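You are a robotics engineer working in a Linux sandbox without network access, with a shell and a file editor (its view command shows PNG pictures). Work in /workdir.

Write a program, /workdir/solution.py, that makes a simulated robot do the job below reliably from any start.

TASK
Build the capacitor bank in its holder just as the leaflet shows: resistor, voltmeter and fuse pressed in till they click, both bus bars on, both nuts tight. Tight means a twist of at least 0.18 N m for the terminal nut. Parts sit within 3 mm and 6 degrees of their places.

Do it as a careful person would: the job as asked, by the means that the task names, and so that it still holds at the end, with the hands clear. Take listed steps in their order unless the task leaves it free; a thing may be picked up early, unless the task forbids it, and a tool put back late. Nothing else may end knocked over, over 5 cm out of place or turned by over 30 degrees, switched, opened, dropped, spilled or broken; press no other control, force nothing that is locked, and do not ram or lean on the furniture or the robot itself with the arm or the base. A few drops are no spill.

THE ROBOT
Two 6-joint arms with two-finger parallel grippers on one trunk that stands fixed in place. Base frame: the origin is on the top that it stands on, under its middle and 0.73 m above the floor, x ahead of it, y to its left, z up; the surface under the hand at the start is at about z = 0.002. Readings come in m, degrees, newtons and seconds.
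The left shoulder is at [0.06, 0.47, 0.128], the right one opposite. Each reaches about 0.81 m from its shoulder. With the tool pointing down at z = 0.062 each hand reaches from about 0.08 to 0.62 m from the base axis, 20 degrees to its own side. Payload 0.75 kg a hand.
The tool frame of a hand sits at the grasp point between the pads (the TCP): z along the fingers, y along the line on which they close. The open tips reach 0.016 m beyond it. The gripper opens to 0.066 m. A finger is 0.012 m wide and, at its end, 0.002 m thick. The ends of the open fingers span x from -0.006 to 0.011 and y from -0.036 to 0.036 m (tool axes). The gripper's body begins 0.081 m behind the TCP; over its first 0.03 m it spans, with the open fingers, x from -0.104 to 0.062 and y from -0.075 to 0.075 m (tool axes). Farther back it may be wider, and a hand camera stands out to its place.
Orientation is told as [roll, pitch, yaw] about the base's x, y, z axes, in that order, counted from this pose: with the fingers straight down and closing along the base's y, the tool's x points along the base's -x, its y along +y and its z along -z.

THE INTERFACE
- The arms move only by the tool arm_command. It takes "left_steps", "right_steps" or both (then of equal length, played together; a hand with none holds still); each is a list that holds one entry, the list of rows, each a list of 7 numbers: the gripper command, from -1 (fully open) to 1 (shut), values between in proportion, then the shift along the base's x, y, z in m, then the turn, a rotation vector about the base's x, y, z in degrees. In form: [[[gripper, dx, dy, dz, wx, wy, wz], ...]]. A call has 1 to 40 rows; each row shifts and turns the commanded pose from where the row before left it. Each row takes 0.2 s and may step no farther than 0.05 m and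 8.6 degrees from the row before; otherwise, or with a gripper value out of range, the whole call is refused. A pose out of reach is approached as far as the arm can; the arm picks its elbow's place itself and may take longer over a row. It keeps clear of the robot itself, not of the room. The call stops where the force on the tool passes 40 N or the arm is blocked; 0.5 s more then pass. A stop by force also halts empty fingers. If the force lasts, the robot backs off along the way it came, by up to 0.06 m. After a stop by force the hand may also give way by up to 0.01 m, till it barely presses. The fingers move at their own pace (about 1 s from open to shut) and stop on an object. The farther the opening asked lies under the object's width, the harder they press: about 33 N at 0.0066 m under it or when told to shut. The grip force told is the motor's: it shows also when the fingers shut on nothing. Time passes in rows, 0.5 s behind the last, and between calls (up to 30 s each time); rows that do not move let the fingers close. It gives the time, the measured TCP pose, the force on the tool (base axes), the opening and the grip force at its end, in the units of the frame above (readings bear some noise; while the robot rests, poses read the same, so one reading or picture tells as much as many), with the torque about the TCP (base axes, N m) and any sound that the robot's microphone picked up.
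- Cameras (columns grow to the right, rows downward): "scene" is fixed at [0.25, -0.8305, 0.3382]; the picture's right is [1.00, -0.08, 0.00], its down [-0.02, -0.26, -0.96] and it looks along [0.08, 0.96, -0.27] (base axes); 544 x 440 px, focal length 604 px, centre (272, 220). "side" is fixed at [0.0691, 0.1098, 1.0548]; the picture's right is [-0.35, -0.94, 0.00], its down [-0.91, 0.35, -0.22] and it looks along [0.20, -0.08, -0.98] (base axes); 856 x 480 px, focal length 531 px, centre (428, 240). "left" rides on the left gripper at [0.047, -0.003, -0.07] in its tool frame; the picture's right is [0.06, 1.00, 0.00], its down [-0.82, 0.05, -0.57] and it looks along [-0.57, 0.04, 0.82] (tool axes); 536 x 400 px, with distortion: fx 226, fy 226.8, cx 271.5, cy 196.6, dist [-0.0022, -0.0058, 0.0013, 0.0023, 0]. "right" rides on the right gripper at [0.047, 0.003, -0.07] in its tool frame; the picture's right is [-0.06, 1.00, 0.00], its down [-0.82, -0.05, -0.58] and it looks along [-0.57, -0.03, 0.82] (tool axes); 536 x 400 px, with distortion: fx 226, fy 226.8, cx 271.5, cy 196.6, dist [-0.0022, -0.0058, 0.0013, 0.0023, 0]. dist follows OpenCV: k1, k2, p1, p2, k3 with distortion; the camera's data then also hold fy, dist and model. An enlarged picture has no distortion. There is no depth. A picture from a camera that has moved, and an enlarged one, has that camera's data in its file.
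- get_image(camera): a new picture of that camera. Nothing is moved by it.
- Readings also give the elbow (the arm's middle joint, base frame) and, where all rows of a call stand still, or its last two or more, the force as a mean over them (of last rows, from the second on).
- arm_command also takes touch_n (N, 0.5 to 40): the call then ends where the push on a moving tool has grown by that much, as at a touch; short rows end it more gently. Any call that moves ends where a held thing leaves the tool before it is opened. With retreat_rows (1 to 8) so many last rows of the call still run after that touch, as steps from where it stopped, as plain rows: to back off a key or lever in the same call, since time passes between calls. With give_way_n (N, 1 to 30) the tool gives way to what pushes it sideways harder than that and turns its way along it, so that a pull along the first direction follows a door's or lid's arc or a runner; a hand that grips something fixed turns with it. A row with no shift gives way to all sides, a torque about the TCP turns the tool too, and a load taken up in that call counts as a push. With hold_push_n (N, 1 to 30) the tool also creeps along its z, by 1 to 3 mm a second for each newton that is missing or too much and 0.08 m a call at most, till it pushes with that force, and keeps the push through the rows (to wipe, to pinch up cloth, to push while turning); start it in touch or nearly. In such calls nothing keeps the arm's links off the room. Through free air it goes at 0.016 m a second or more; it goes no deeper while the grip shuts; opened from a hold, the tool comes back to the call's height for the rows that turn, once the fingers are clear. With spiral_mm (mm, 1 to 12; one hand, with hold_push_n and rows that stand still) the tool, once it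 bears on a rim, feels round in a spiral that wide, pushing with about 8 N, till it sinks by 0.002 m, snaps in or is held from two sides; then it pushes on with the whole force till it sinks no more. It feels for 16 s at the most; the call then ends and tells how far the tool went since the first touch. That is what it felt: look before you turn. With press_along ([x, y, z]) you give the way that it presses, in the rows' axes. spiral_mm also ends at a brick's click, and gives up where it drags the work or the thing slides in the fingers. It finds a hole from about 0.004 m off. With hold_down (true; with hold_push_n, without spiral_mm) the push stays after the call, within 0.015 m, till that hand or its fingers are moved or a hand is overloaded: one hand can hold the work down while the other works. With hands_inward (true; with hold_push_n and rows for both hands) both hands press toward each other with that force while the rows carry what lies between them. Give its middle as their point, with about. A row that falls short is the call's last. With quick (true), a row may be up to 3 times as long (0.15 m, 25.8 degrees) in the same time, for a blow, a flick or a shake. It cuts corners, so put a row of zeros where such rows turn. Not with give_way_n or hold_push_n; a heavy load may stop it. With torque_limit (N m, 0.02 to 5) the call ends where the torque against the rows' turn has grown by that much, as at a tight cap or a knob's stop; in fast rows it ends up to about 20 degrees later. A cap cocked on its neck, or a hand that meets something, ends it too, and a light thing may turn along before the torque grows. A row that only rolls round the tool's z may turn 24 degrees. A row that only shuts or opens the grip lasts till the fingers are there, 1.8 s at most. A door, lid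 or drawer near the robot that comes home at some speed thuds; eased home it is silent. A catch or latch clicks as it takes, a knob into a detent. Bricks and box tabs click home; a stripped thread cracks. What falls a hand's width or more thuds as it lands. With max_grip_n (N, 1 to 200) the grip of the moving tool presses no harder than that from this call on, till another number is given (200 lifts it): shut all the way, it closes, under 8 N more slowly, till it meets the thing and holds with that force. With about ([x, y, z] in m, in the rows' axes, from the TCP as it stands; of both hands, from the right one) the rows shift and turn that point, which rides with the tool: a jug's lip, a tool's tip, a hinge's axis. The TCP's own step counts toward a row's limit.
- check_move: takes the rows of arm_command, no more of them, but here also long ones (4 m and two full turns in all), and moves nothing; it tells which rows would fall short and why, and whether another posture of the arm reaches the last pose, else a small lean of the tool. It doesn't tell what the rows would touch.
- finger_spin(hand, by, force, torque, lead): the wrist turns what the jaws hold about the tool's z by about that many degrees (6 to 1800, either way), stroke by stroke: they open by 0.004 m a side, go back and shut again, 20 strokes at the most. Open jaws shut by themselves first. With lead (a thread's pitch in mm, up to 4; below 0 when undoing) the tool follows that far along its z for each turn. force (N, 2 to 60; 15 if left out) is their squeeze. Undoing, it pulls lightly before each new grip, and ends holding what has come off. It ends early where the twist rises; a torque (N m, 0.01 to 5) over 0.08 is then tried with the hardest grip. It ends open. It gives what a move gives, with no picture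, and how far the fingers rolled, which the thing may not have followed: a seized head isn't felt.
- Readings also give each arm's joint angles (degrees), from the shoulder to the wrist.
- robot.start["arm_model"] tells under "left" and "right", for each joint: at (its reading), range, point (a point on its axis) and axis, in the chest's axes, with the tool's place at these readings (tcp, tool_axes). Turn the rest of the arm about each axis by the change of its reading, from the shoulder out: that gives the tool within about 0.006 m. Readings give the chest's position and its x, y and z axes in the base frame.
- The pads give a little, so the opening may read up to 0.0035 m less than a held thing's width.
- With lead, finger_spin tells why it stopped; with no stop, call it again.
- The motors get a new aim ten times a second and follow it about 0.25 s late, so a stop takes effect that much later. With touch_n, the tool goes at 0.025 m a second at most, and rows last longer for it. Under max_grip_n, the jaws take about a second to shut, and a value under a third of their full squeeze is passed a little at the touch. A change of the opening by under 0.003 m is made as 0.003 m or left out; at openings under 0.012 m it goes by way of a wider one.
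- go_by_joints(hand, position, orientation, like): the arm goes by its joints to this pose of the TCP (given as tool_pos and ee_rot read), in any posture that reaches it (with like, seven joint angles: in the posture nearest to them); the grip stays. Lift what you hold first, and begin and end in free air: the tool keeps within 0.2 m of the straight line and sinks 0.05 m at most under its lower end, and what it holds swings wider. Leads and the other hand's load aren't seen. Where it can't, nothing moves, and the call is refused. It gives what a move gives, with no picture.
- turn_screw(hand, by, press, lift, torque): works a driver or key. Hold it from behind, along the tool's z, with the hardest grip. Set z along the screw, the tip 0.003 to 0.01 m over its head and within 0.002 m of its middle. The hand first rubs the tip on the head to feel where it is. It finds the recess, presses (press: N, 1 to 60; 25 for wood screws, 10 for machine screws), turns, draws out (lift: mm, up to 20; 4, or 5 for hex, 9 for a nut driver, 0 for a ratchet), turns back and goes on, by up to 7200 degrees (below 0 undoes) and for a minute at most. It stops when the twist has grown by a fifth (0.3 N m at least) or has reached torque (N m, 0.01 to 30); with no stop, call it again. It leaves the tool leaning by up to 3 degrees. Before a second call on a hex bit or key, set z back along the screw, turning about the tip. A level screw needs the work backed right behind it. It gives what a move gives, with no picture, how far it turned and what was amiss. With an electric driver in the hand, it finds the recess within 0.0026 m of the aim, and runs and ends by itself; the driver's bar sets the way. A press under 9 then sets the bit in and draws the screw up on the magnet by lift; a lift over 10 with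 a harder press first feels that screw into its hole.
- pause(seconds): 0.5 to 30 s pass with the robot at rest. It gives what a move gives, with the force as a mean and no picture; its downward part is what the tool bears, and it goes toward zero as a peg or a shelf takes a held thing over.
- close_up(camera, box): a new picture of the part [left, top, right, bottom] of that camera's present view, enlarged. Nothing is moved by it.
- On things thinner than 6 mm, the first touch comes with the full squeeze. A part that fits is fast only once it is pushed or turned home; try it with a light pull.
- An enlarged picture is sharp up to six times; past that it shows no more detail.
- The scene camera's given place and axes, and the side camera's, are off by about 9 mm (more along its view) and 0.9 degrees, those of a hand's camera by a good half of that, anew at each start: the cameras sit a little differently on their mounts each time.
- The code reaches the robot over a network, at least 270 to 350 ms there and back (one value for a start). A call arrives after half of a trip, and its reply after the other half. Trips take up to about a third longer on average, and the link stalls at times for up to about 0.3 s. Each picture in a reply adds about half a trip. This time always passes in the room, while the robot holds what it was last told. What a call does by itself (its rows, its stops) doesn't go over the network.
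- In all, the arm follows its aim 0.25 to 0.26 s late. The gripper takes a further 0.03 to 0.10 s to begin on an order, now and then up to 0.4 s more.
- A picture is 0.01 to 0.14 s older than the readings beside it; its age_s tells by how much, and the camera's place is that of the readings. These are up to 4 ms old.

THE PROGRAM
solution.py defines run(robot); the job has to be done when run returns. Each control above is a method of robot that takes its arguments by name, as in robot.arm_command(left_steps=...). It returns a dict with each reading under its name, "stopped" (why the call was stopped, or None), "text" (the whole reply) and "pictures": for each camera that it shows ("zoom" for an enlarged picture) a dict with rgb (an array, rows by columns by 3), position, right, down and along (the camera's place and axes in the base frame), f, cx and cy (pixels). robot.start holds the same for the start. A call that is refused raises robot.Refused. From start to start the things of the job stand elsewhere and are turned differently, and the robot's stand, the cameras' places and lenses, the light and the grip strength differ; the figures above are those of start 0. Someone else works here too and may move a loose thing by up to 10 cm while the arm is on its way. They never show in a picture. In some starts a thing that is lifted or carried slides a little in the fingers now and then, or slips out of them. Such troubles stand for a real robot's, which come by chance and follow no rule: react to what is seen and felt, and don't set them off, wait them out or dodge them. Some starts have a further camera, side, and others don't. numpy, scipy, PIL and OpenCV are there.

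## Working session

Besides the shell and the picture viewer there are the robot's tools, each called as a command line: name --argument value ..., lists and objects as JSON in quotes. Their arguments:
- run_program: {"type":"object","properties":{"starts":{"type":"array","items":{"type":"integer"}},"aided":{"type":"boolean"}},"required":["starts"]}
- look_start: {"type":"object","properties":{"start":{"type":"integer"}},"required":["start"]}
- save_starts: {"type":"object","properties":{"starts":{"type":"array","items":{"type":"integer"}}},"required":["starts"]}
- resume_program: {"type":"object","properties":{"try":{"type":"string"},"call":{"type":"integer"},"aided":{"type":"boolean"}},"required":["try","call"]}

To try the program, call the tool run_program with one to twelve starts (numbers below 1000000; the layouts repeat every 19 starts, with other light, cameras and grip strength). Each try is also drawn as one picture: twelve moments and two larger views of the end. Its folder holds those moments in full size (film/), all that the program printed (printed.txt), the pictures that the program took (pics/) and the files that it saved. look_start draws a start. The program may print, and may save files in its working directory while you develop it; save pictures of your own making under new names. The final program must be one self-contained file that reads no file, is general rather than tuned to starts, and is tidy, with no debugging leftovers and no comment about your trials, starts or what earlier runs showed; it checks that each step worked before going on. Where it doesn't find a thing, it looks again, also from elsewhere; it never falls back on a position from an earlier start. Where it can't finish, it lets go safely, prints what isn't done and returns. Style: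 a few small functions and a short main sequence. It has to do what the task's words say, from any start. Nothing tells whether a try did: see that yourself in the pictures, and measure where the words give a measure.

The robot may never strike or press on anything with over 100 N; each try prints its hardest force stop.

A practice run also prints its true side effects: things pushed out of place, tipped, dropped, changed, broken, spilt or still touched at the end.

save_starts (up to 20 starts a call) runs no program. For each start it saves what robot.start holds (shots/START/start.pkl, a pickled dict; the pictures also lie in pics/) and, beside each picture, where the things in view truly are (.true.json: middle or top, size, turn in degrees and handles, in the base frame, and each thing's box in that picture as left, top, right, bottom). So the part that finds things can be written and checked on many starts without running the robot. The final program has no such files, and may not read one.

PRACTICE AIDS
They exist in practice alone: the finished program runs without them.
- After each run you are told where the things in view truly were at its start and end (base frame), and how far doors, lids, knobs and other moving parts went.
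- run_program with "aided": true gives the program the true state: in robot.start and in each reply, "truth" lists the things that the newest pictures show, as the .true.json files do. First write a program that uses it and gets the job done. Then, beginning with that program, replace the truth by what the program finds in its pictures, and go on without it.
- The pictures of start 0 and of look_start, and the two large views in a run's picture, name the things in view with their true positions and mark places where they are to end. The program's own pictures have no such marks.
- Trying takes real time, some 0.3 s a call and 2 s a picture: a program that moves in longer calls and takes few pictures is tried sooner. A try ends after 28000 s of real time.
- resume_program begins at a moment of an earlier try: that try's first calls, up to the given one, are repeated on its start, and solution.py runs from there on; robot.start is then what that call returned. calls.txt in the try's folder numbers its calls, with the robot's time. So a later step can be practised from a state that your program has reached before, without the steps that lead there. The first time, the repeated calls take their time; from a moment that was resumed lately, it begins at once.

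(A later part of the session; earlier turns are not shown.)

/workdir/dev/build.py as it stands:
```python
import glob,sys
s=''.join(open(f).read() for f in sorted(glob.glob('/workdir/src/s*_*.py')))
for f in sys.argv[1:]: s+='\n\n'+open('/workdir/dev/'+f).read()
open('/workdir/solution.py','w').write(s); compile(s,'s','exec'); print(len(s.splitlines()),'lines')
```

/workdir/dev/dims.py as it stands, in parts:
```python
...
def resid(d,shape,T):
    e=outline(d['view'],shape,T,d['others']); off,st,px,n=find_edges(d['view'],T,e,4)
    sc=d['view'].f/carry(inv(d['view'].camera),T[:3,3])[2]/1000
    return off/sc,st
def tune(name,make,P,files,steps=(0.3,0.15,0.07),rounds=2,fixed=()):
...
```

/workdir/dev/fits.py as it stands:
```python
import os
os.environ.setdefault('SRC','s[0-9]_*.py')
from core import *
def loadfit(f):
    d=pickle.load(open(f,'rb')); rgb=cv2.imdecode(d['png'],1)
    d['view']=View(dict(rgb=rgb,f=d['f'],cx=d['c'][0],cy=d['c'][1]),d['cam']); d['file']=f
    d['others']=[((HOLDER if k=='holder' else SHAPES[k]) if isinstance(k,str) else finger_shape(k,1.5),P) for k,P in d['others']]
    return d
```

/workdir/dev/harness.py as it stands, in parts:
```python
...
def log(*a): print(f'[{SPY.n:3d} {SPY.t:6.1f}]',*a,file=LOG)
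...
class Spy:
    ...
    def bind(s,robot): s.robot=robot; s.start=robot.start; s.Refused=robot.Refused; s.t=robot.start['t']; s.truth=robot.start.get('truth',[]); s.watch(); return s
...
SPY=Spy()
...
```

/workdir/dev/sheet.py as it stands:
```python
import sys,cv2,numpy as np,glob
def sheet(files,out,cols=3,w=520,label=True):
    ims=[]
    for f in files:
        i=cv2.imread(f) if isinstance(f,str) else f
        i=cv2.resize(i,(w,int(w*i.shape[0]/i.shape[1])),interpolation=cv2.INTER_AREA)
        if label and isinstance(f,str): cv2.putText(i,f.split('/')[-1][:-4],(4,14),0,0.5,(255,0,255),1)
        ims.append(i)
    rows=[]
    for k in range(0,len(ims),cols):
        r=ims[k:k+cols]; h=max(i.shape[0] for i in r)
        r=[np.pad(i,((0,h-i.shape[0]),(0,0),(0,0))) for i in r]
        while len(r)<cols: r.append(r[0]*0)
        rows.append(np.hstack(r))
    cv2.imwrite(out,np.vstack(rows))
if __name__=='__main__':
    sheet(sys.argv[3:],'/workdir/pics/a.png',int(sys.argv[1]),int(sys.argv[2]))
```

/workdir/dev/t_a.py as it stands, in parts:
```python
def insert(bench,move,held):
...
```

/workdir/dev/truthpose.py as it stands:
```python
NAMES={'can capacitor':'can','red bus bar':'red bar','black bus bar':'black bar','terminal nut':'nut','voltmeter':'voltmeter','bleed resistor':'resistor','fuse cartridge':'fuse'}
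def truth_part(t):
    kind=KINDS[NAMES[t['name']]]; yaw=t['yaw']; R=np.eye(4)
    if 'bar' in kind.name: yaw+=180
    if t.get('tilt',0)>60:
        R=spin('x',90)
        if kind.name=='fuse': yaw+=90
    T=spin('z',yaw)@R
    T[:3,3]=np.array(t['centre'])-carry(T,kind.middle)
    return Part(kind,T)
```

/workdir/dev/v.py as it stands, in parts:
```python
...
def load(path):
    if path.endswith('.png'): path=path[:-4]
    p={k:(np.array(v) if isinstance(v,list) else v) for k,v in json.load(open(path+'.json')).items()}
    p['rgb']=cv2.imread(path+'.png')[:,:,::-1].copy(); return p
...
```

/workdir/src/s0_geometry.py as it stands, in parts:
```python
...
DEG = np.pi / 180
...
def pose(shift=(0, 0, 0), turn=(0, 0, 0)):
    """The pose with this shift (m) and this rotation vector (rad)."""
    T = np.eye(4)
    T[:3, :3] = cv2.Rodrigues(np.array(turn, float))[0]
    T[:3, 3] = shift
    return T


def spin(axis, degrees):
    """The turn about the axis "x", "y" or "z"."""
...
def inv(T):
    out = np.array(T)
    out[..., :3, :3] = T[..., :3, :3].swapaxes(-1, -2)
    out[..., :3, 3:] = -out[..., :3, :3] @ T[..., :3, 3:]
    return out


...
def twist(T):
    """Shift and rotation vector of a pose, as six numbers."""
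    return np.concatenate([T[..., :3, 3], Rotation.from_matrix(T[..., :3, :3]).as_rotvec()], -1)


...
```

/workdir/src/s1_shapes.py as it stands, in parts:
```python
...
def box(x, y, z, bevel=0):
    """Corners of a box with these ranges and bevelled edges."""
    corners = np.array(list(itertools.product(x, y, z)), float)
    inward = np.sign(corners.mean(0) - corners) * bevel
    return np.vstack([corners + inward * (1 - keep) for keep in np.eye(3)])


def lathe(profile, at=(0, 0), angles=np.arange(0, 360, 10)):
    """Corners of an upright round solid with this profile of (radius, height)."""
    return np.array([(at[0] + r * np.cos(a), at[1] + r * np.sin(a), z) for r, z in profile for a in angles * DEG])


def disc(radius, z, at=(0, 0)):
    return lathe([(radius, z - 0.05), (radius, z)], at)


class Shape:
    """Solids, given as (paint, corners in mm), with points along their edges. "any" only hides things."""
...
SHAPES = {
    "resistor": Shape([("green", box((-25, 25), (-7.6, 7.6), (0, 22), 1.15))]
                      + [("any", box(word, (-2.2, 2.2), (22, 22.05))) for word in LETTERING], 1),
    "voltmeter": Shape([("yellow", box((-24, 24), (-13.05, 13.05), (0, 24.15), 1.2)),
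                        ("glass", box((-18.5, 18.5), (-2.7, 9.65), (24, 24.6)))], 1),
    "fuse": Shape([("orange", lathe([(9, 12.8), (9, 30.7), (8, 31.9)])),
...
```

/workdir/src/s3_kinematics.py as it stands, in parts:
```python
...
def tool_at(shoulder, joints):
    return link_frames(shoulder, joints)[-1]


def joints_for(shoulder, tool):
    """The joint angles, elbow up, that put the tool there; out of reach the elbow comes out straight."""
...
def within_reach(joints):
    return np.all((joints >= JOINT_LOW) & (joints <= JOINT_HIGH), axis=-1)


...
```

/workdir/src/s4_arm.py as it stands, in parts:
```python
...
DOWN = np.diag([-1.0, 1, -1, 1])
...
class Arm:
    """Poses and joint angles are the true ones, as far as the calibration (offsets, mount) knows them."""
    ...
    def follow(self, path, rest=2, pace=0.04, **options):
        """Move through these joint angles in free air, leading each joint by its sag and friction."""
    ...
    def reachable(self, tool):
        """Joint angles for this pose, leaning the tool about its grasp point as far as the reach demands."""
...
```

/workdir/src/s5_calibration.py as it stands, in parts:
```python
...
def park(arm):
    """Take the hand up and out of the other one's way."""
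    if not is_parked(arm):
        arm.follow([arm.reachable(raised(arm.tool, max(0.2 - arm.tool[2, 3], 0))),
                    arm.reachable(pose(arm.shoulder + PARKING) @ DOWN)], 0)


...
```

```bash
cd /workdir; cut -c1-330 runs/019_start0/log.txt
```

```text
[159  373.8]       TRUTH green stator coil [ 335. -485.   13.] -40.0 0
[159  373.8]    * arm_command None right joints allow a turn about the tool's z of: [170.0, -170.0]
[159  373.8] cmd rows 18 aim-read [ 0.3 -1.  -0.   0.1 -0.5  0. ] read [  0.6 -17.2  94.5  -0.6 101.5  -2.3] told [0.7, -17.2, 0.0, 94.4, -0.6, 101.6, -2.3]
[160  380.5]       TRUTH green stator coil [ 265. -485.   13.] 110.0 0
[160  380.5]       TRUTH brass spacer [ 265. -420.   15.] -90.0 0
[160  380.5]       TRUTH thrust collar [ 335. -420.    7.] -90.0 0
[160  380.5]       TRUTH yellow stator coil [ 405. -485.   13.] 60.0 0
[160  380.5]    * arm_command None left hand out of reach, approached as far as the arm can: row 29 (row 29: the arm would meet the robot's body; short by 0.02 m and 1.0 degrees) / left joints allow a turn about the tool's z of: [190.0, -150.0]
[160  380.5] cmd rows 31 aim-read [-7.2  5.5 -6.1 -0.2 -0.9 -2. ] read [-76.9  37.1  49.1   0.4  95.1 -22.8] told [76.9, 37.1, 0.0, 48.9, -0.4, 95.3, 22.7]
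[161  380.5]   fit look_at resistor share 1.00 moved [ 0.1  0.6  0.7 -0.2  0.2 -0.1] at [109.8 -75.9   0.1]
[162  382.3]    * arm_command None left hand out of reach, approached as far as the arm can: row 1 (row 1: the arm would meet the robot's body; short by 0.038 m and 2.0 degrees) / left joints allow a turn about the tool's z of: [190.0, -150.0]
[162  382.3] cmd rows 3 aim-read [ -7.    6.    3.3  -0.5 -10.1  -1.6] read [-76.9  37.1  49.    0.4  95.2 -22.7] told [76.9, 37.2, 0.0, 48.9, -0.4, 95.2, 22.7]
[163  382.3]   fit look_at resistor share 1.00 moved [-0.1  0.  -0.   0.   0.2 -0. ] at [109.8 -75.8   0.1]
[164  384.0]    * arm_command None left hand out of reach, approached as far as the arm can: row 1 (row 1: the arm would meet the robot's body; short by 0.011 m and 1.0 degrees) / left joints allow a turn about the tool's z of: [190.0, -150.0]
[164  384.0] cmd rows 13 aim-read [ -7.1   8.1   7.   -0.5 -15.5  -1.5] read [-76.9  37.2  48.8   0.4  95.2 -22.7] told [76.9, 37.2, 0.0, 48.8, -0.4, 95.2, 22.7]
[165  385.2]    * arm_command None left joints allow a turn about the tool's z of: [190.0, -150.0]
[165  385.2] cmd rows 1 aim-read [-0.  -1.2  0.2 -0.1 -0.4  0.2] read [-76.9  37.1  48.5   0.4  95.5 -23. ] told [76.9, 37.2, 0.0, 48.3, -0.4, 95.6, 23.0]
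[166  391.9]    * arm_command None left joints allow a turn about the tool's z of: [190.0, -150.0]
[166  391.9] cmd rows 28 aim-read [-0.1 -1.1  0.1 -0.3 -0.2  0.4] read [-76.7  37.   69.3 -14.7  73.3 -19.6] told [76.8, 37.0, 0.0, 69.3, 14.7, 73.4, 19.6]
[166  391.9]     trim miss [11.1 21.7 27.7] max 25.1 rot [-4.8 13.4  6.9] z 36.0 lag [-1.8 -2.   9. ] F [ 0.6 -3.9  0.5] short 0.8
[167  396.0]    * arm_command None left joints allow a turn about the tool's z of: [180.0, -160.0]
[167  396.0] cmd rows 15 aim-read [-0.1 -0.9  0.2 -0.6 -0.9  0.7] read [-76.7  36.8  74.9 -19.2  62.4 -11.2] told [76.7, 36.9, 0.0, 74.7, 19.3, 62.5, 11.1]
[167  396.0]     trim miss [4.5 7.  7.7] max 8.9 rot [-11.9  14.7   2.6] z 13.8 lag [-1.7 -4.2  7.8] F [ 2.6 -8.7  0.8] short 1.5
[168  397.6]       TRUTH bleed resistor [108. -77.  11.] -57.0 0
[168  397.6]    * arm_command None left joints allow a turn about the tool's z of: [180.0, -160.0]
[168  397.6] cmd rows 1 aim-read [-0.3 -0.5  0.2  0.1 -0.8  0.6] read [-76.6  36.4  74.9 -19.9  62.4 -11.1] told [76.6, 36.5, 0.0, 74.7, 19.8, 62.4, 11.1]
[168  397.6]     opening 0 -> 0.0 force 25.9 tool moved [-1.2 -2.5 -3.9  0.7 -0.4 -0.2]
[168  397.6] the fingers missed the part
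[169  401.5]    * arm_command None left joints allow a turn about the tool's z of: [240.0, -100.0]
[169  401.5] cmd rows 13 aim-read [ 0.1 -1.  -0.2  0.2 -0.4  0.1] read [-68.8   9.2  98.9   0.6  73.5 -70. ] told [68.7, 9.3, 0.0, 98.8, -0.5, 73.5, 69.8]
[169  401.5] left 0.08 0.1 left hand would fall short: row 1 (row 1: the arm would meet the robot's body; short by 0.091 m and 0.0 degrees; no clear posture reaches the last pose from here; it does with the tool turned by [-22.0, 21.0, 0.0] degrees about the base axes)
[169  401.5] left 0.1 0.1 left hand would fall short: row 1 (row 1: the arm would meet the robot's body; short by 0.071 m and 0.0 degrees; no clear posture reaches the last pose from here; it does with the tool turned by [0.0, 15.0, 0.0] degrees about the base axes)
[169  401.5] left 0.12 0.1 left hand would fall short: row 1 (row 1: the arm would meet the robot's body; short by 0.048 m and 0.0 degrees; no clear posture reaches the last pose from here; it does with the tool turned by [-11.0, 10.0, 0.0] degrees about the base axes)
[169  401.5] left 0.14 0.1 left hand would fall short: row 1 (row 1: the arm would meet the robot's body; short by 0.016 m and 0.0 degrees; no clear posture reaches the last pose from here; it does with the tool turned by [-15.0, 0.0, 0.0] degrees about the base axes)
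[169  401.5] left 0.16 0.1 every row is in reach
[169  401.5] left 0.08 0.0 left hand would fall short: row 1 (row 1: the arm would meet the robot's body; short by 0.124 m and 0.0 degrees; no clear posture reaches the last pose from here; it does with the tool turned by [-1.0, 30.0, 0.0] degrees about the base axes)
[169  401.5] left 0.1 0.0 left hand would fall short: row 1 (row 1: the arm would meet the robot's body; short by 0.103 m and 0.0 degrees; no clear posture reaches the last pose from here; it does with the tool turned by [-22.0, 21.0, 0.0] degrees about the base axes)
[169  401.5] left 0.12 0.0 left hand would fall short: row 1 (row 1: the arm would meet the robot's body; short by 0.084 m and 0.0 degrees; no clear posture reaches the last pose from here; it does with the tool turned by [0.0, 15.0, 0.0] degrees about the base axes)
[169  401.5] left 0.14 0.0 left hand would fall short: row 1 (row 1: the arm would meet the robot's body; short by 0.06 m and 0.0 degrees; no clear posture reaches the last pose from here; it does with the tool turned by [-11.0, 10.0, 0.0] degrees about the base axes)
[169  401.5] left 0.16 0.0 left hand would fall short: row 1 (row 1: the arm would meet the robot's body; short by 0.028 m and 0.0 degrees; no clear posture reaches the last pose from here; it does with the tool turned by [-15.0, 0.0, 0.0] degrees about the base axes)
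[169  401.5] left 0.08 -0.05 left hand would fall short: row 1 (row 1: the arm would meet the robot's body; short by 0.148 m and 0.0 degrees; no clear posture reaches the last pose from here)
[169  401.5] left 0.1 -0.05 left hand would fall short: row 1 (row 1: the arm would meet the robot's body; short by 0.131 m and 0.0 degrees; no clear posture reaches the last pose from here; it does with the tool turned by [-22.0, 21.0, 0.0] degrees about the base axes)
[169  401.5] left 0.12 -0.05 left hand would fall short: row 1 (row 1: the arm would meet the robot's body; short by 0.111 m and 0.0 degrees; no clear posture reaches the last pose from here; it does with the tool turned by [-22.0, 21.0, 0.0] degrees about the base axes)
[169  401.5] left 0.14 -0.05 left hand would fall short: row 1 (row 1: the arm would meet the robot's body; short by 0.088 m and 0.0 degrees; no clear posture reaches the last pose from here; it does with the tool turned by [-11.0, 10.0, 0.0] degrees about the base axes)
[169  401.5] left 0.16 -0.05 left hand would fall short: row 1 (row 1: the arm would meet the robot's body; short by 0.057 m and 0.0 degrees; no clear posture reaches the last pose from here; it does with the tool turned by [-11.0, 10.0, 0.0] degrees about the base axes)
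[169  401.5] left 0.08 -0.1 left hand would fall short: row 1 (row 1: the arm would meet the robot's body; short by 0.178 m and 0.0 degrees; no clear posture reaches the last pose from here)
[169  401.5] left 0.1 -0.1 left hand would fall short: row 1 (row 1: the arm would meet the robot's body; short by 0.161 m and 0.0 degrees; no clear posture reaches the last pose from here)
[169  401.5] left 0.12 -0.1 left hand would fall short: row 1 (row 1: the arm would meet the robot's body; short by 0.142 m and 0.0 degrees; no clear posture reaches the last pose from here; it does with the tool turned by [-22.0, 21.0, 0.0] degrees about the base axes)
[169  401.5] left 0.14 -0.1 left hand would fall short: row 1 (row 1: the arm would meet the robot's body; short by 0.12 m and 0.0 degrees; no clear posture reaches the last pose from here; it does with the tool turned by [-22.0, 21.0, 0.0] degrees about the base axes)
[169  401.5] left 0.16 -0.1 left hand would fall short: row 1 (row 1: the arm would meet the robot's body; short by 0.093 m and 0.0 degrees; no clear posture reaches the last pose from here; it does with the tool turned by [-11.0, 10.0, 0.0] degrees about the base axes)
[169  401.5] left 0.08 -0.15 left hand would fall short: row 1 (row 1: the arm would meet the robot's body; short by 0.211 m and 0.0 degrees; no clear posture reaches the last pose from here)
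[169  401.5] left 0.1 -0.15 left hand would fall short: row 1 (row 1: the arm would meet the robot's body; short by 0.195 m and 0.0 degrees; no clear posture reaches the last pose from here)
[169  401.5] left 0.12 -0.15 left hand would fall short: row 1 (row 1: the arm would meet the robot's body; short by 0.177 m and 0.0 degrees; no clear posture reaches the last pose from here)
[169  401.5] left 0.14 -0.15 left hand would fall short: row 1 (row 1: the arm would meet the robot's body; short by 0.156 m and 0.0 degrees; no clear posture reaches the last pose from here)
[169  401.5] left 0.16 -0.15 left hand would fall short: row 1 (row 1: the arm would meet the robot's body; short by 0.128 m and 0.0 degrees; no clear posture reaches the last pose from here)
[170  416.0]    * arm_command None left joints allow a turn about the tool's z of: [170.0, -170.0]
[170  416.0] cmd rows 15 aim-read [ 0.  -1.6  1.1  0.1  0.   0.2] read [  0.6 -17.   94.1   0.7 104.2  -0.6] told [-0.6, -16.9, 0.0, 94.1, -0.7, 104.2, 0.5]
[171  421.1]    * arm_command None right joints allow a turn about the tool's z of: [100.0, -240.0]
[171  421.1] cmd rows 19 aim-read [ 0.1 -0.3  0.  -0.1 -0.5  0.5] read [70.2  9.8 97.9 -0.1 70.8 66.7] told [70.2, 9.9, 0.0, 97.8, -0.1, 70.9, 66.6]
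[171  421.1] right 0.08 -0.1 right hand would fall short: row 1 (row 1: the arm would meet the robot's body; short by 0.096 m and 0.0 degrees; no clear posture reaches the last pose from here; it does with the tool turned by [-2.0, 30.0, 1.0] degrees about the base axes)
[171  421.1] right 0.1 -0.1 right hand would fall short: row 1 (row 1: the arm would meet the robot's body; short by 0.075 m and 0.0 degrees; no clear posture reaches the last pose from here; it does with the tool turned by [-1.0, 15.0, 0.0] degrees about the base axes)
[171  421.1] right 0.12 -0.1 right hand would fall short: row 1 (row 1: the arm would meet the robot's body; short by 0.051 m and 0.0 degrees; no clear posture reaches the last pose from here; it does with the tool turned by [-1.0, 15.0, 0.0] degrees about the base axes)
[171  421.1] right 0.14 -0.1 right hand would fall short: row 1 (row 1: the arm would meet the robot's body; short by 0.02 m and 0.0 degrees; no clear posture reaches the last pose from here; it does with the tool turned by [-11.0, 10.0, 0.0] degrees about the base axes)
[171  421.1] right 0.16 -0.1 every row is in reach
[171  421.1] right 0.08 -0.0 right hand would fall short: row 1 (row 1: the arm would meet the robot's body; short by 0.123 m and 0.0 degrees; no clear posture reaches the last pose from here; it does with the tool turned by [-2.0, 30.0, 1.0] degrees about the base axes)
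[171  421.1] right 0.1 -0.0 right hand would fall short: row 1 (row 1: the arm would meet the robot's body; short by 0.105 m and 0.0 degrees; no clear posture reaches the last pose from here; it does with the tool turned by [-2.0, 30.0, 1.0] degrees about the base axes)
[171  421.1] right 0.12 -0.0 right hand would fall short: row 1 (row 1: the arm would meet the robot's body; short by 0.085 m and 0.0 degrees; no clear posture reaches the last pose from here; it does with the tool turned by [-2.0, 30.0, 1.0] degrees about the base axes)
[171  421.1] right 0.14 -0.0 right hand would fall short: row 1 (row 1: the arm would meet the robot's body; short by 0.064 m and 0.0 degrees; no clear posture reaches the last pose from here; it does with the tool turned by [-1.0, 15.0, 0.0] degrees about the base axes)
[171  421.1] right 0.16 -0.0 right hand would fall short: row 1 (row 1: the arm would meet the robot's body; short by 0.033 m and 0.0 degrees; no clear posture reaches the last pose from here; it does with the tool turned by [-11.0, 10.0, 0.0] degrees about the base axes)
[171  421.1] right 0.08 0.05 right hand would fall short: row 1 (row 1: the arm would meet the robot's body; short by 0.147 m and 0.0 degrees; no clear posture reaches the last pose from here)
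[171  421.1] right 0.1 0.05 right hand would fall short: row 1 (row 1: the arm would meet the robot's body; short by 0.131 m and 0.0 degrees; no clear posture reaches the last pose from here; it does with the tool turned by [-2.0, 30.0, 1.0] degrees about the base axes)
[171  421.1] right 0.12 0.05 right hand would fall short: row 1 (row 1: the arm would meet the robot's body; short by 0.113 m and 0.0 degrees; no clear posture reaches the last pose from here; it does with the tool turned by [-2.0, 30.0, 1.0] degrees about the base axes)
[171  421.1] right 0.14 0.05 right hand would fall short: row 1 (row 1: the arm would meet the robot's body; short by 0.092 m and 0.0 degrees; no clear posture reaches the last pose from here; it does with the tool turned by [-1.0, 15.0, 0.0] degrees about the base axes)
[171  421.1] right 0.16 0.05 right hand would fall short: row 1 (row 1: the arm would meet the robot's body; short by 0.064 m and 0.0 degrees; no clear posture reaches the last pose from here; it does with the tool turned by [-1.0, 15.0, 0.0] degrees about the base axes)
[171  421.1] right 0.08 0.1 right hand would fall short: row 1 (row 1: the arm would meet the robot's body; short by 0.178 m and 0.0 degrees; no clear posture reaches the last pose from here)
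[171  421.1] right 0.1 0.1 right hand would fall short: row 1 (row 1: the arm would meet the robot's body; short by 0.161 m and 0.0 degrees; no clear posture reaches the last pose from here)
[171  421.1] right 0.12 0.1 right hand would fall short: row 1 (row 1: the arm would meet the robot's body; short by 0.146 m and 0.0 degrees; no clear posture reaches the last pose from here; it does with the tool turned by [20.0, 22.0, 1.0] degrees about the base axes)
[171  421.1] right 0.14 0.1 right hand would fall short: row 1 (row 1: the arm would meet the robot's body; short by 0.126 m and 0.0 degrees; no clear posture reaches the last pose from here; it does with the tool turned by [20.0, 22.0, 1.0] degrees about the base axes)
[171  421.1] right 0.16 0.1 right hand would fall short: row 1 (row 1: the arm would meet the robot's body; short by 0.1 m and 0.0 degrees; no clear posture reaches the last pose from here; it does with the tool turned by [10.0, 11.0, 0.0] degrees about the base axes)
[171  421.1] right 0.08 0.15 right hand would fall short: row 1 (row 1: the arm would meet the robot's body; short by 0.211 m and 0.0 degrees; no clear posture reaches the last pose from here)
[171  421.1] right 0.1 0.15 right hand would fall short: row 1 (row 1: the arm would meet the robot's body; short by 0.196 m and 0.0 degrees; no clear posture reaches the last pose from here)
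[171  421.1] right 0.12 0.15 right hand would fall short: row 1 (row 1: the arm would meet the robot's body; short by 0.182 m and 0.0 degrees; no clear posture reaches the last pose from here)
[171  421.1] right 0.14 0.15 right hand would fall short: row 1 (row 1: the arm would meet the robot's body; short by 0.163 m and 0.0 degrees; no clear posture reaches the last pose from here)
[171  421.1] right 0.16 0.15 right hand would fall short: row 1 (row 1: the arm would meet the robot's body; short by 0.138 m and 0.0 degrees; no clear posture reaches the last pose from here)
```

```bash
cd /workdir; cat > dev/t_c.py <<'E'
def run(robot):
    robot=SPY.bind(robot); arms=[Arm(robot,n) for n in('left','right')]
    log(robot.start['arm_model']['left']['range'])
    for a in arms: park(a)
    rng=np.random.default_rng(0); out=[]
    for arm in arms:
        s=np.sign(arm.shoulder[1])
        arm.follow([arm.reachable(pose((.3,s*.2,.15))@DOWN)])
        def ask(js):
            P=tool_at(arm.shoulder,np.vstack([arm.aim,js]))
            rows=np.c_[np.full(len(P)-1,-1),np.diff(P[:,:3,3],axis=0),twist(P[1:]@inv(P[:-1]))[:,3:]/DEG]
            return robot.robot.check_move(**{arm.name+'_steps':[rows.tolist()]})['text']
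        n=0
        while n<(110 if s>0 else 30):
            r=rng.uniform(.12,.62); T=pose(arm.shoulder*(1,1,0))@spin('z',-s*40)@pose((r,0,rng.choice([.02,.1,.25])))@spin('z',rng.uniform(0,360))@spin('y',rng.choice([0,20,50]))@spin('z',rng.uniform(0,360))@DOWN
            j=joints_for(arm.shoulder,T)
            if not within_reach(j): continue
            n+=1; a=j.copy(); a[0]=-s*60; b=j.copy(); b[0]=-s*118
            js=np.vstack([np.linspace(arm.aim,a,11)[1:],np.linspace(a,b,30)[1:]])
            try: t=ask(js)
            except robot.Refused as e: log('refused',e); continue
            out.append((arm.name,js,t))
    pickle.dump(out,open('sweep.pkl','wb'))
E
python3 dev/build.py truthpose.py harness.py t_c.py
```

```text
1288 lines
```

run_program --starts '[0]' --aided true

```text
start 0: the program ran to its end; ended at 71 s after 144 calls; force stops 0; side effects: none; picture: runs/020_start0/film.png
truly, at the start (base frame, m): can capacitor middle [0.422, 0.191, 0.037], turned -121.0 degrees; can capacitor middle [0.342, 0.359, 0.037], turned 107.0 degrees; can capacitor middle [0.256, 0.254, 0.037], turned 20.0 degrees; can capacitor middle [0.335, 0.184, 0.037], turned -83.0 degrees; red bus bar middle [0.227, -0.156, 0.016], turned -87.0 degrees; black bus bar middle [0.168, 0.006, 0.014], turned -82.0 degrees; terminal nut middle [0.452, -0.238, 0.011], turned 72.0 degrees; terminal nut middle [0.31, -0.291, 0.011], turned 160.0 degrees; voltmeter middle [0.475, -0.177, 0.014], turned 139.0 degrees; bleed resistor middle [0.477, -0.033, 0.01], turned 145.0 degrees; fuse cartridge middle [0.453, -0.293, 0.011], turned -143.0 degrees; leaflet middle [0.624, -0.011, 0.133], turned -88.0 degrees; brass spacer middle [0.265, -0.42, 0.015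], turned -90.0 degrees; thrust collar middle [0.335, -0.42, 0.007], turned -90.0 degrees; thumb nut middle [0.405, -0.42, 0.011], turned -90.0 degrees; green stator coil middle [0.265, -0.485, 0.013], turned 110.0 degrees
truly, at the end (base frame, m): can capacitor middle [0.422, 0.191, 0.037], turned -121.0 degrees; can capacitor middle [0.342, 0.359, 0.037], turned 107.0 degrees; can capacitor middle [0.256, 0.254, 0.037], turned 20.0 degrees; can capacitor middle [0.335, 0.184, 0.037], turned -83.0 degrees; red bus bar middle [0.227, -0.156, 0.016], turned -87.0 degrees; black bus bar middle [0.168, 0.006, 0.014], turned -82.0 degrees; terminal nut middle [0.452, -0.238, 0.011], turned 72.0 degrees; terminal nut middle [0.31, -0.291, 0.011], turned 160.0 degrees; voltmeter middle [0.475, -0.177, 0.014], turned 139.0 degrees; bleed resistor middle [0.477, -0.033, 0.01], turned 145.0 degrees; fuse cartridge middle [0.453, -0.293, 0.011], turned -143.0 degrees; brass spacer middle [0.265, -0.42, 0.015], turned -90.0 degrees; thrust collar middle [0.335, -0.42, 0.007], turned -90.0 degrees; green stator coil middle [0.335, -0.485, 0.013], turned -40.0 degrees; green stator coil middle [0.265, -0.485, 0.013], turned 110.0 degrees; yellow stator coil middle [0.405, -0.485, 0.013], turned 60.0 degrees
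```

```bash
cd /workdir; head -3 runs/020_start0/log.txt | cut -c1-250; cat > dev/q1.py <<'E'
import sys; sys.path.insert(0,'/workdir/dev')
from core import *
import re
np.set_printoptions(precision=0,suppress=True)
D=pickle.load(open('/workdir/runs/020_start0/sweep.pkl','rb'))
print(D[0][2][:600])
R=[]
for name,js,t in D:
    m=re.search(r'\(row (\d+): ([^;]*);',t)
    k=int(m[1]) if m else 0
    R.append((name[0],k,js[k-1],m[2][:40] if m else t[:40]))
import collections
print(collections.Counter((r[0],r[3],round(r[2][0]) if r[1]>10 else 'early') for r in R))
for r in R:
    if abs(abs(r[2][0])-78)>.5: print(*r)
E
OMP_NUM_THREADS=1 python3 dev/q1.py | head -70
```

```text
[  0    0.0] [[-175.0, 175.0], [-104.0, 70.0], [0.0, 0.0], [2.0, 178.0], [-175.0, 175.0], [-105.0, 126.0], [-175.0, 175.0]]
[  1    3.5]    * arm_command None left joints allow a turn about the tool's z of: [170.0, -170.0]
[  2    6.4]    * arm_command None right joints allow a turn about the tool's z of: [170.0, -170.0]
left hand would fall short: row 19, 20, 21, 22, 23, 24, 25, 26, 27, 28, 29, 30, 31, 32, 33, 34, 35, 36, 37, 38, 39 (row 19: the arm would meet the robot's body; short by 0.015 m and 2.0 degrees; no clear posture reaches the last pose from here)
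Counter({('l', "the arm would meet the robot's body", -78): 92, ('r', "the arm would meet the robot's body", 78): 27, ('l', "the arm would meet the robot's body", -76): 11, ('l', "the arm would meet the robot's body", 'early'): 7, ('r', "the arm would meet the robot's body", 'early'): 3})
l 9 [ -59.  -25.  154.    0.   51. -108.] the arm would meet the robot's body
l 18 [-76. -51. 138.  48. 112.  64.] the arm would meet the robot's body
l 10 [-60. -18. 156. -25.  50.  51.] the arm would meet the robot's body
l 18 [ -76.  -60.  141.  -13.   51. -159.] the arm would meet the robot's body
l 18 [-76.   5. 130. -22.  30.  20.] the arm would meet the robot's body
l 10 [-60.   2. 156.  51.  62.  86.] the arm would meet the robot's body
l 9 [-59.   1. 152.  32.  68. 125.] the arm would meet the robot's body
l 18 [ -76.   20.  102.  -59.   59. -158.] the arm would meet the robot's body
l 18 [-76. -35. 146.   0.  69.  82.] the arm would meet the robot's body
l 9 [-59. -24. 153.   0.  50. -40.] the arm would meet the robot's body
l 18 [-76.  33.  99. -74.  39. 122.] the arm would meet the robot's body
l 10 [-60. -28. 164. -27.  34.  28.] the arm would meet the robot's body
l 18 [-76.  32. 100. -41.  82. -66.] the arm would meet the robot's body
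l 18 [-76. -24. 112.   5.  73.  39.] the arm would meet the robot's body
l 18 [-76. -10. 111.  38.  40. -12.] the arm would meet the robot's body
l 10 [-60. -31. 147. -14.  80. -29.] the arm would meet the robot's body
l 18 [-76.   9. 144.  89.  44. -80.] the arm would meet the robot's body
l 18 [-76. -17. 118. -36.  40.  83.] the arm would meet the robot's body
r 9 [ 59. -24. 151.  31.  87. 147.] the arm would meet the robot's body
r 10 [ 60. -44. 150.   0.  73.  72.] the arm would meet the robot's body
r 10 [ 60. -24. 161.  30.  38. -44.] the arm would meet the robot's body
```

```bash
cd /workdir; cp -r src bak/src_1230; cat > dev/dims2.py <<'E'
from dims import *
def files(name,k=1):
    out=[]
    for f in sorted(glob.glob(f'/workdir/runs/018*/fits/*_{name}.pkl')):
        d=loadfit(f); sh=SHAPES[d['name']]; r,st=resid(d,sh,d['out'])
        if len(r) and np.mean(st*(abs(r)<.5))>.6: out.append(f)
    return out[::k]
def can(P):
    solids=[("blue",lathe([(20-P['c'],P['z0']),(20,P['z0']+P['c']),(20,60-P['t']),(20-P['t'],60)])),("lid",disc(P['lid'],60+P['lz'])),
      ("key",box((-P['kw'],P['kw']),(-26,-19),(P['k0'],P['k1']))),("any",box((-7.5,7.5),(-20.3,-18),(P['k1'],58)))]
    for paint,at in (("white",(0,-10)),("red",(0,10))):
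        solids+=[(paint,lathe([(P['w'],60),(P['w'],60+P['wz'])],at)),("any",lathe([(5,60),(5,63),(2.6,70.5)],at))]
    return Shape(solids)
def fuse(P):
    return Shape([("orange",lathe([(P['r'],P['m']),(P['r'],32-P['t']),(P['r']-P['t'],32)])),("brass",lathe([(P['b']-P['c'],0),(P['b'],P['c']),(P['b'],P['m'])]))],1)
def nut(P):
    return Shape([("brass",lathe([(P['r'],P['z0']),(P['r'],18-P['t']),(P['r']-P['u'],18)])),("hole",disc(P['h'],18.05)),("any",lathe([(7,0),(7,3)]))],1)
w=sys.argv[1]
if w=='can': tune(w,can,dict(c=1,z0=0,t=.3,lid=18,lz=.15,kw=3.6,k0=1,k1=14,w=6.8,wz=1),files('can',3),steps=(.6,.25,.1),rounds=1)
if w=='fuse': tune(w,fuse,dict(r=9,m=12.8,t=1.1,b=8.7,c=1.1),files('fuse'),rounds=1,fixed=('b',))
if w=='nut': tune(w,nut,dict(r=13.4,z0=3,t=1,u=1,h=3.1),files('nut')[:12],steps=(.6,.25,.1),rounds=2,fixed=('r',))
E
cd dev; export OMP_NUM_THREADS=1; (timeout 550 python3 dims2.py can > /tmp/can.txt 2>&1 &) ; timeout 250 python3 dims2.py fuse; timeout 250 python3 dims2.py nut; cat /tmp/can.txt
```

```text
0.10461740225287014
0.3 0.1 {'r': 9, 'm': 12.5, 't': 1.4, 'b': 8.7, 'c': 1.1}
0.15 0.1 {'r': 9, 'm': 12.5, 't': 1.4, 'b': 8.7, 'c': 1.1}
0.07 0.0993 {'r': 9, 'm': 12.5, 't': 1.47, 'b': 8.7, 'c': 1.17}
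018_start0/fits/075_fuse.pkl examine 0.85 0.116 tilt 1.4 zmin 3.8
018_start2/fits/075_fuse.pkl examine 0.91 0.118 tilt 0.9 zmin 4.6
018_start2/fits/227_fuse.pkl look_at 0.80 0.114 tilt 0.9 zmin 4.8
018_start2/fits/229_fuse.pkl look_at 0.78 0.107 tilt 1.1 zmin 4.2
018_start2/fits/236_fuse.pkl in_hand 1.00 0.031 tilt 2.2 zmin 22.6
018_start2/fits/238_fuse.pkl in_hand 0.76 0.103 tilt 5.1 zmin 105.2
018_start2/fits/250_fuse.pkl look_at 0.82 0.094 tilt 1.6 zmin -0.5
018_start2/fits/252_fuse.pkl look_at 0.77 0.129 tilt 1.0 zmin -2.5
018_start2/fits/254_fuse.pkl look_at 0.74 0.127 tilt 1.9 zmin -3.8
018_start2/fits/261_fuse.pkl in_hand 0.86 0.077 tilt 2.2 zmin 13.9
018_start2/fits/263_fuse.pkl in_hand 0.83 0.071 tilt 0.2 zmin 107.8
018_start2/fits/266_fuse.pkl in_hand 0.76 0.091 tilt 3.2 zmin 35.2
018_start2/fits/283_fuse.pkl look_at 0.77 0.110 tilt 3.6 zmin 10.0
0.14176158265004132
0.6 0.1111 {'r': 13.4, 'z0': 4.2, 't': 2.2, 'u': 1.6, 'h': 3.1}
0.25 0.1042 {'r': 13.4, 'z0': 4.7, 't': 2.2, 'u': 1.85, 'h': 3.1}
0.1 0.1021 {'r': 13.4, 'z0': 4.9, 't': 2.1, 'u': 1.75, 'h': 3.1}
018_start0/fits/077_nut.pkl examine 0.68 0.120 tilt 6.2 zmin 9.3
018_start0/fits/107_nut.pkl examine 0.97 0.105 tilt 4.3 zmin 8.1
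018_start0/fits/109_nut.pkl examine 0.96 0.108 tilt 4.8 zmin 6.9
018_start2/fits/077_nut.pkl examine 0.94 0.121 tilt 5.3 zmin 10.4
018_start2/fits/079_nut.pkl examine 0.98 0.101 tilt 4.2 zmin 9.7
018_start2/fits/512_nut.pkl look_at 0.80 0.105 tilt 2.9 zmin 8.9
018_start2/fits/514_nut.pkl look_at 0.85 0.098 tilt 3.7 zmin 7.5
018_start2/fits/521_nut.pkl in_hand 0.85 0.088 tilt 5.4 zmin 21.5
018_start2/fits/523_nut.pkl in_hand 0.79 0.097 tilt 1.1 zmin 109.4
018_start2/fits/526_nut.pkl in_hand 0.83 0.100 tilt 2.2 zmin 104.2
018_start2/fits/648_nut.pkl look_at 0.82 0.096 tilt 1.7 zmin 8.7
018_start2/fits/650_nut.pkl look_at 0.85 0.087 tilt 3.0 zmin 7.0
0.142434576673045
0.6 0.1408 {'c': 1, 'z0': 0, 't': 0.3, 'lid': 18, 'lz': 0.15, 'kw': 3.6, 'k0': 0.4, 'k1': 14.6, 'w': 6.8, 'wz': 1.6}
0.25 0.1082 {'c': 1.25, 'z0': 0.25, 't': 0.05, 'lid': 18, 'lz': 0.15, 'kw': 3.6, 'k0': 0.15, 'k1': 14.6, 'w': 7.05, 'wz': 1.35}
```

```bash
cd /workdir; cat /tmp/can.txt | tail -25; grep "EXAMINE nut \[ 3[23].\.. -1[34]" runs/018_start2/log.txt | cut -c1-60; cd runs/018_start2/fits; python3 - <<'E'
import pickle,cv2,re,subprocess,sys
sys.path.insert(0,'/workdir/dev')
from sheet import sheet
ns=[int(l[1:4]) for l in open('../log.txt') if re.search(r'EXAMINE nut \[ 3[23].\.. -1[34]',l)]
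ims=[cv2.imdecode(pickle.load(open(f'{n:03d}_nut.pkl','rb'))['png'],1)[:,:,::-1].copy() for n in ns[:6]]
sheet(ims,'/workdir/pics/a.png',3,600)
E
```

```text
0.142434576673045
0.6 0.1408 {'c': 1, 'z0': 0, 't': 0.3, 'lid': 18, 'lz': 0.15, 'kw': 3.6, 'k0': 0.4, 'k1': 14.6, 'w': 6.8, 'wz': 1.6}
0.25 0.1082 {'c': 1.25, 'z0': 0.25, 't': 0.05, 'lid': 18, 'lz': 0.15, 'kw': 3.6, 'k0': 0.15, 'k1': 14.6, 'w': 7.05, 'wz': 1.35}
0.1 0.1055 {'c': 1.35, 'z0': 0.25, 't': 0.05, 'lid': 18, 'lz': 0.15, 'kw': 3.7, 'k0': 0.05, 'k1': 14.6, 'w': 7.05, 'wz': 1.25}
018_start0/fits/062_can.pkl examine 0.95 0.122 tilt 0.0 zmin 2.6
018_start0/fits/068_can.pkl examine 0.96 0.130 tilt 0.1 zmin 2.5
018_start2/fits/068_can.pkl examine 0.85 0.134 tilt 0.3 zmin -0.1
018_start2/fits/288_can.pkl look_at 0.88 0.083 tilt 0.1 zmin 1.9
018_start2/fits/300_can.pkl in_hand 0.69 0.107 tilt 1.4 zmin 39.6
018_start2/fits/322_can.pkl look_at 0.72 0.094 tilt 0.3 zmin -0.2
018_start2/fits/334_can.pkl in_hand 0.66 0.100 tilt 0.6 zmin 35.2
018_start2/fits/357_can.pkl look_at 1.00 0.082 tilt 0.4 zmin -1.8
018_start2/fits/369_can.pkl in_hand 0.78 0.115 tilt 3.2 zmin 21.4
018_start2/fits/391_can.pkl look_at 0.88 0.081 tilt 1.1 zmin -0.8
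018_start2/fits/411_can.pkl look_at 0.78 0.132 tilt 0.9 zmin -0.7
018_start2/fits/423_can.pkl in_hand 0.73 0.097 tilt 1.9 zmin 12.0
018_start2/fits/445_can.pkl look_at 0.85 0.095 tilt 0.1 zmin 9.9
[555 1061.3] EXAMINE nut [ 324.8 -133.9    9.8] -> NO
[579 1121.5] EXAMINE nut [ 337.2 -135.    11.1] -> NO
[607 1181.6] EXAMINE nut [ 332.5 -137.8   10.2] -> NO
[646 1274.6] EXAMINE nut [ 331.4 -137.6    9.8] -> NO
[687 1606.8] EXAMINE nut [ 326.5 -135.2   10.1] -> NO
[711 1661.4] EXAMINE nut [ 338.1 -134.5   11. ] -> NO
[717 1677.5] EXAMINE nut [ 327.2 -145.1    8.8] -> NO
[743 1732.8] EXAMINE nut [ 332.6 -138.    10.1] -> NO
[787 1833.3] EXAMINE nut [ 331.  -137.4   10. ] -> NO
```

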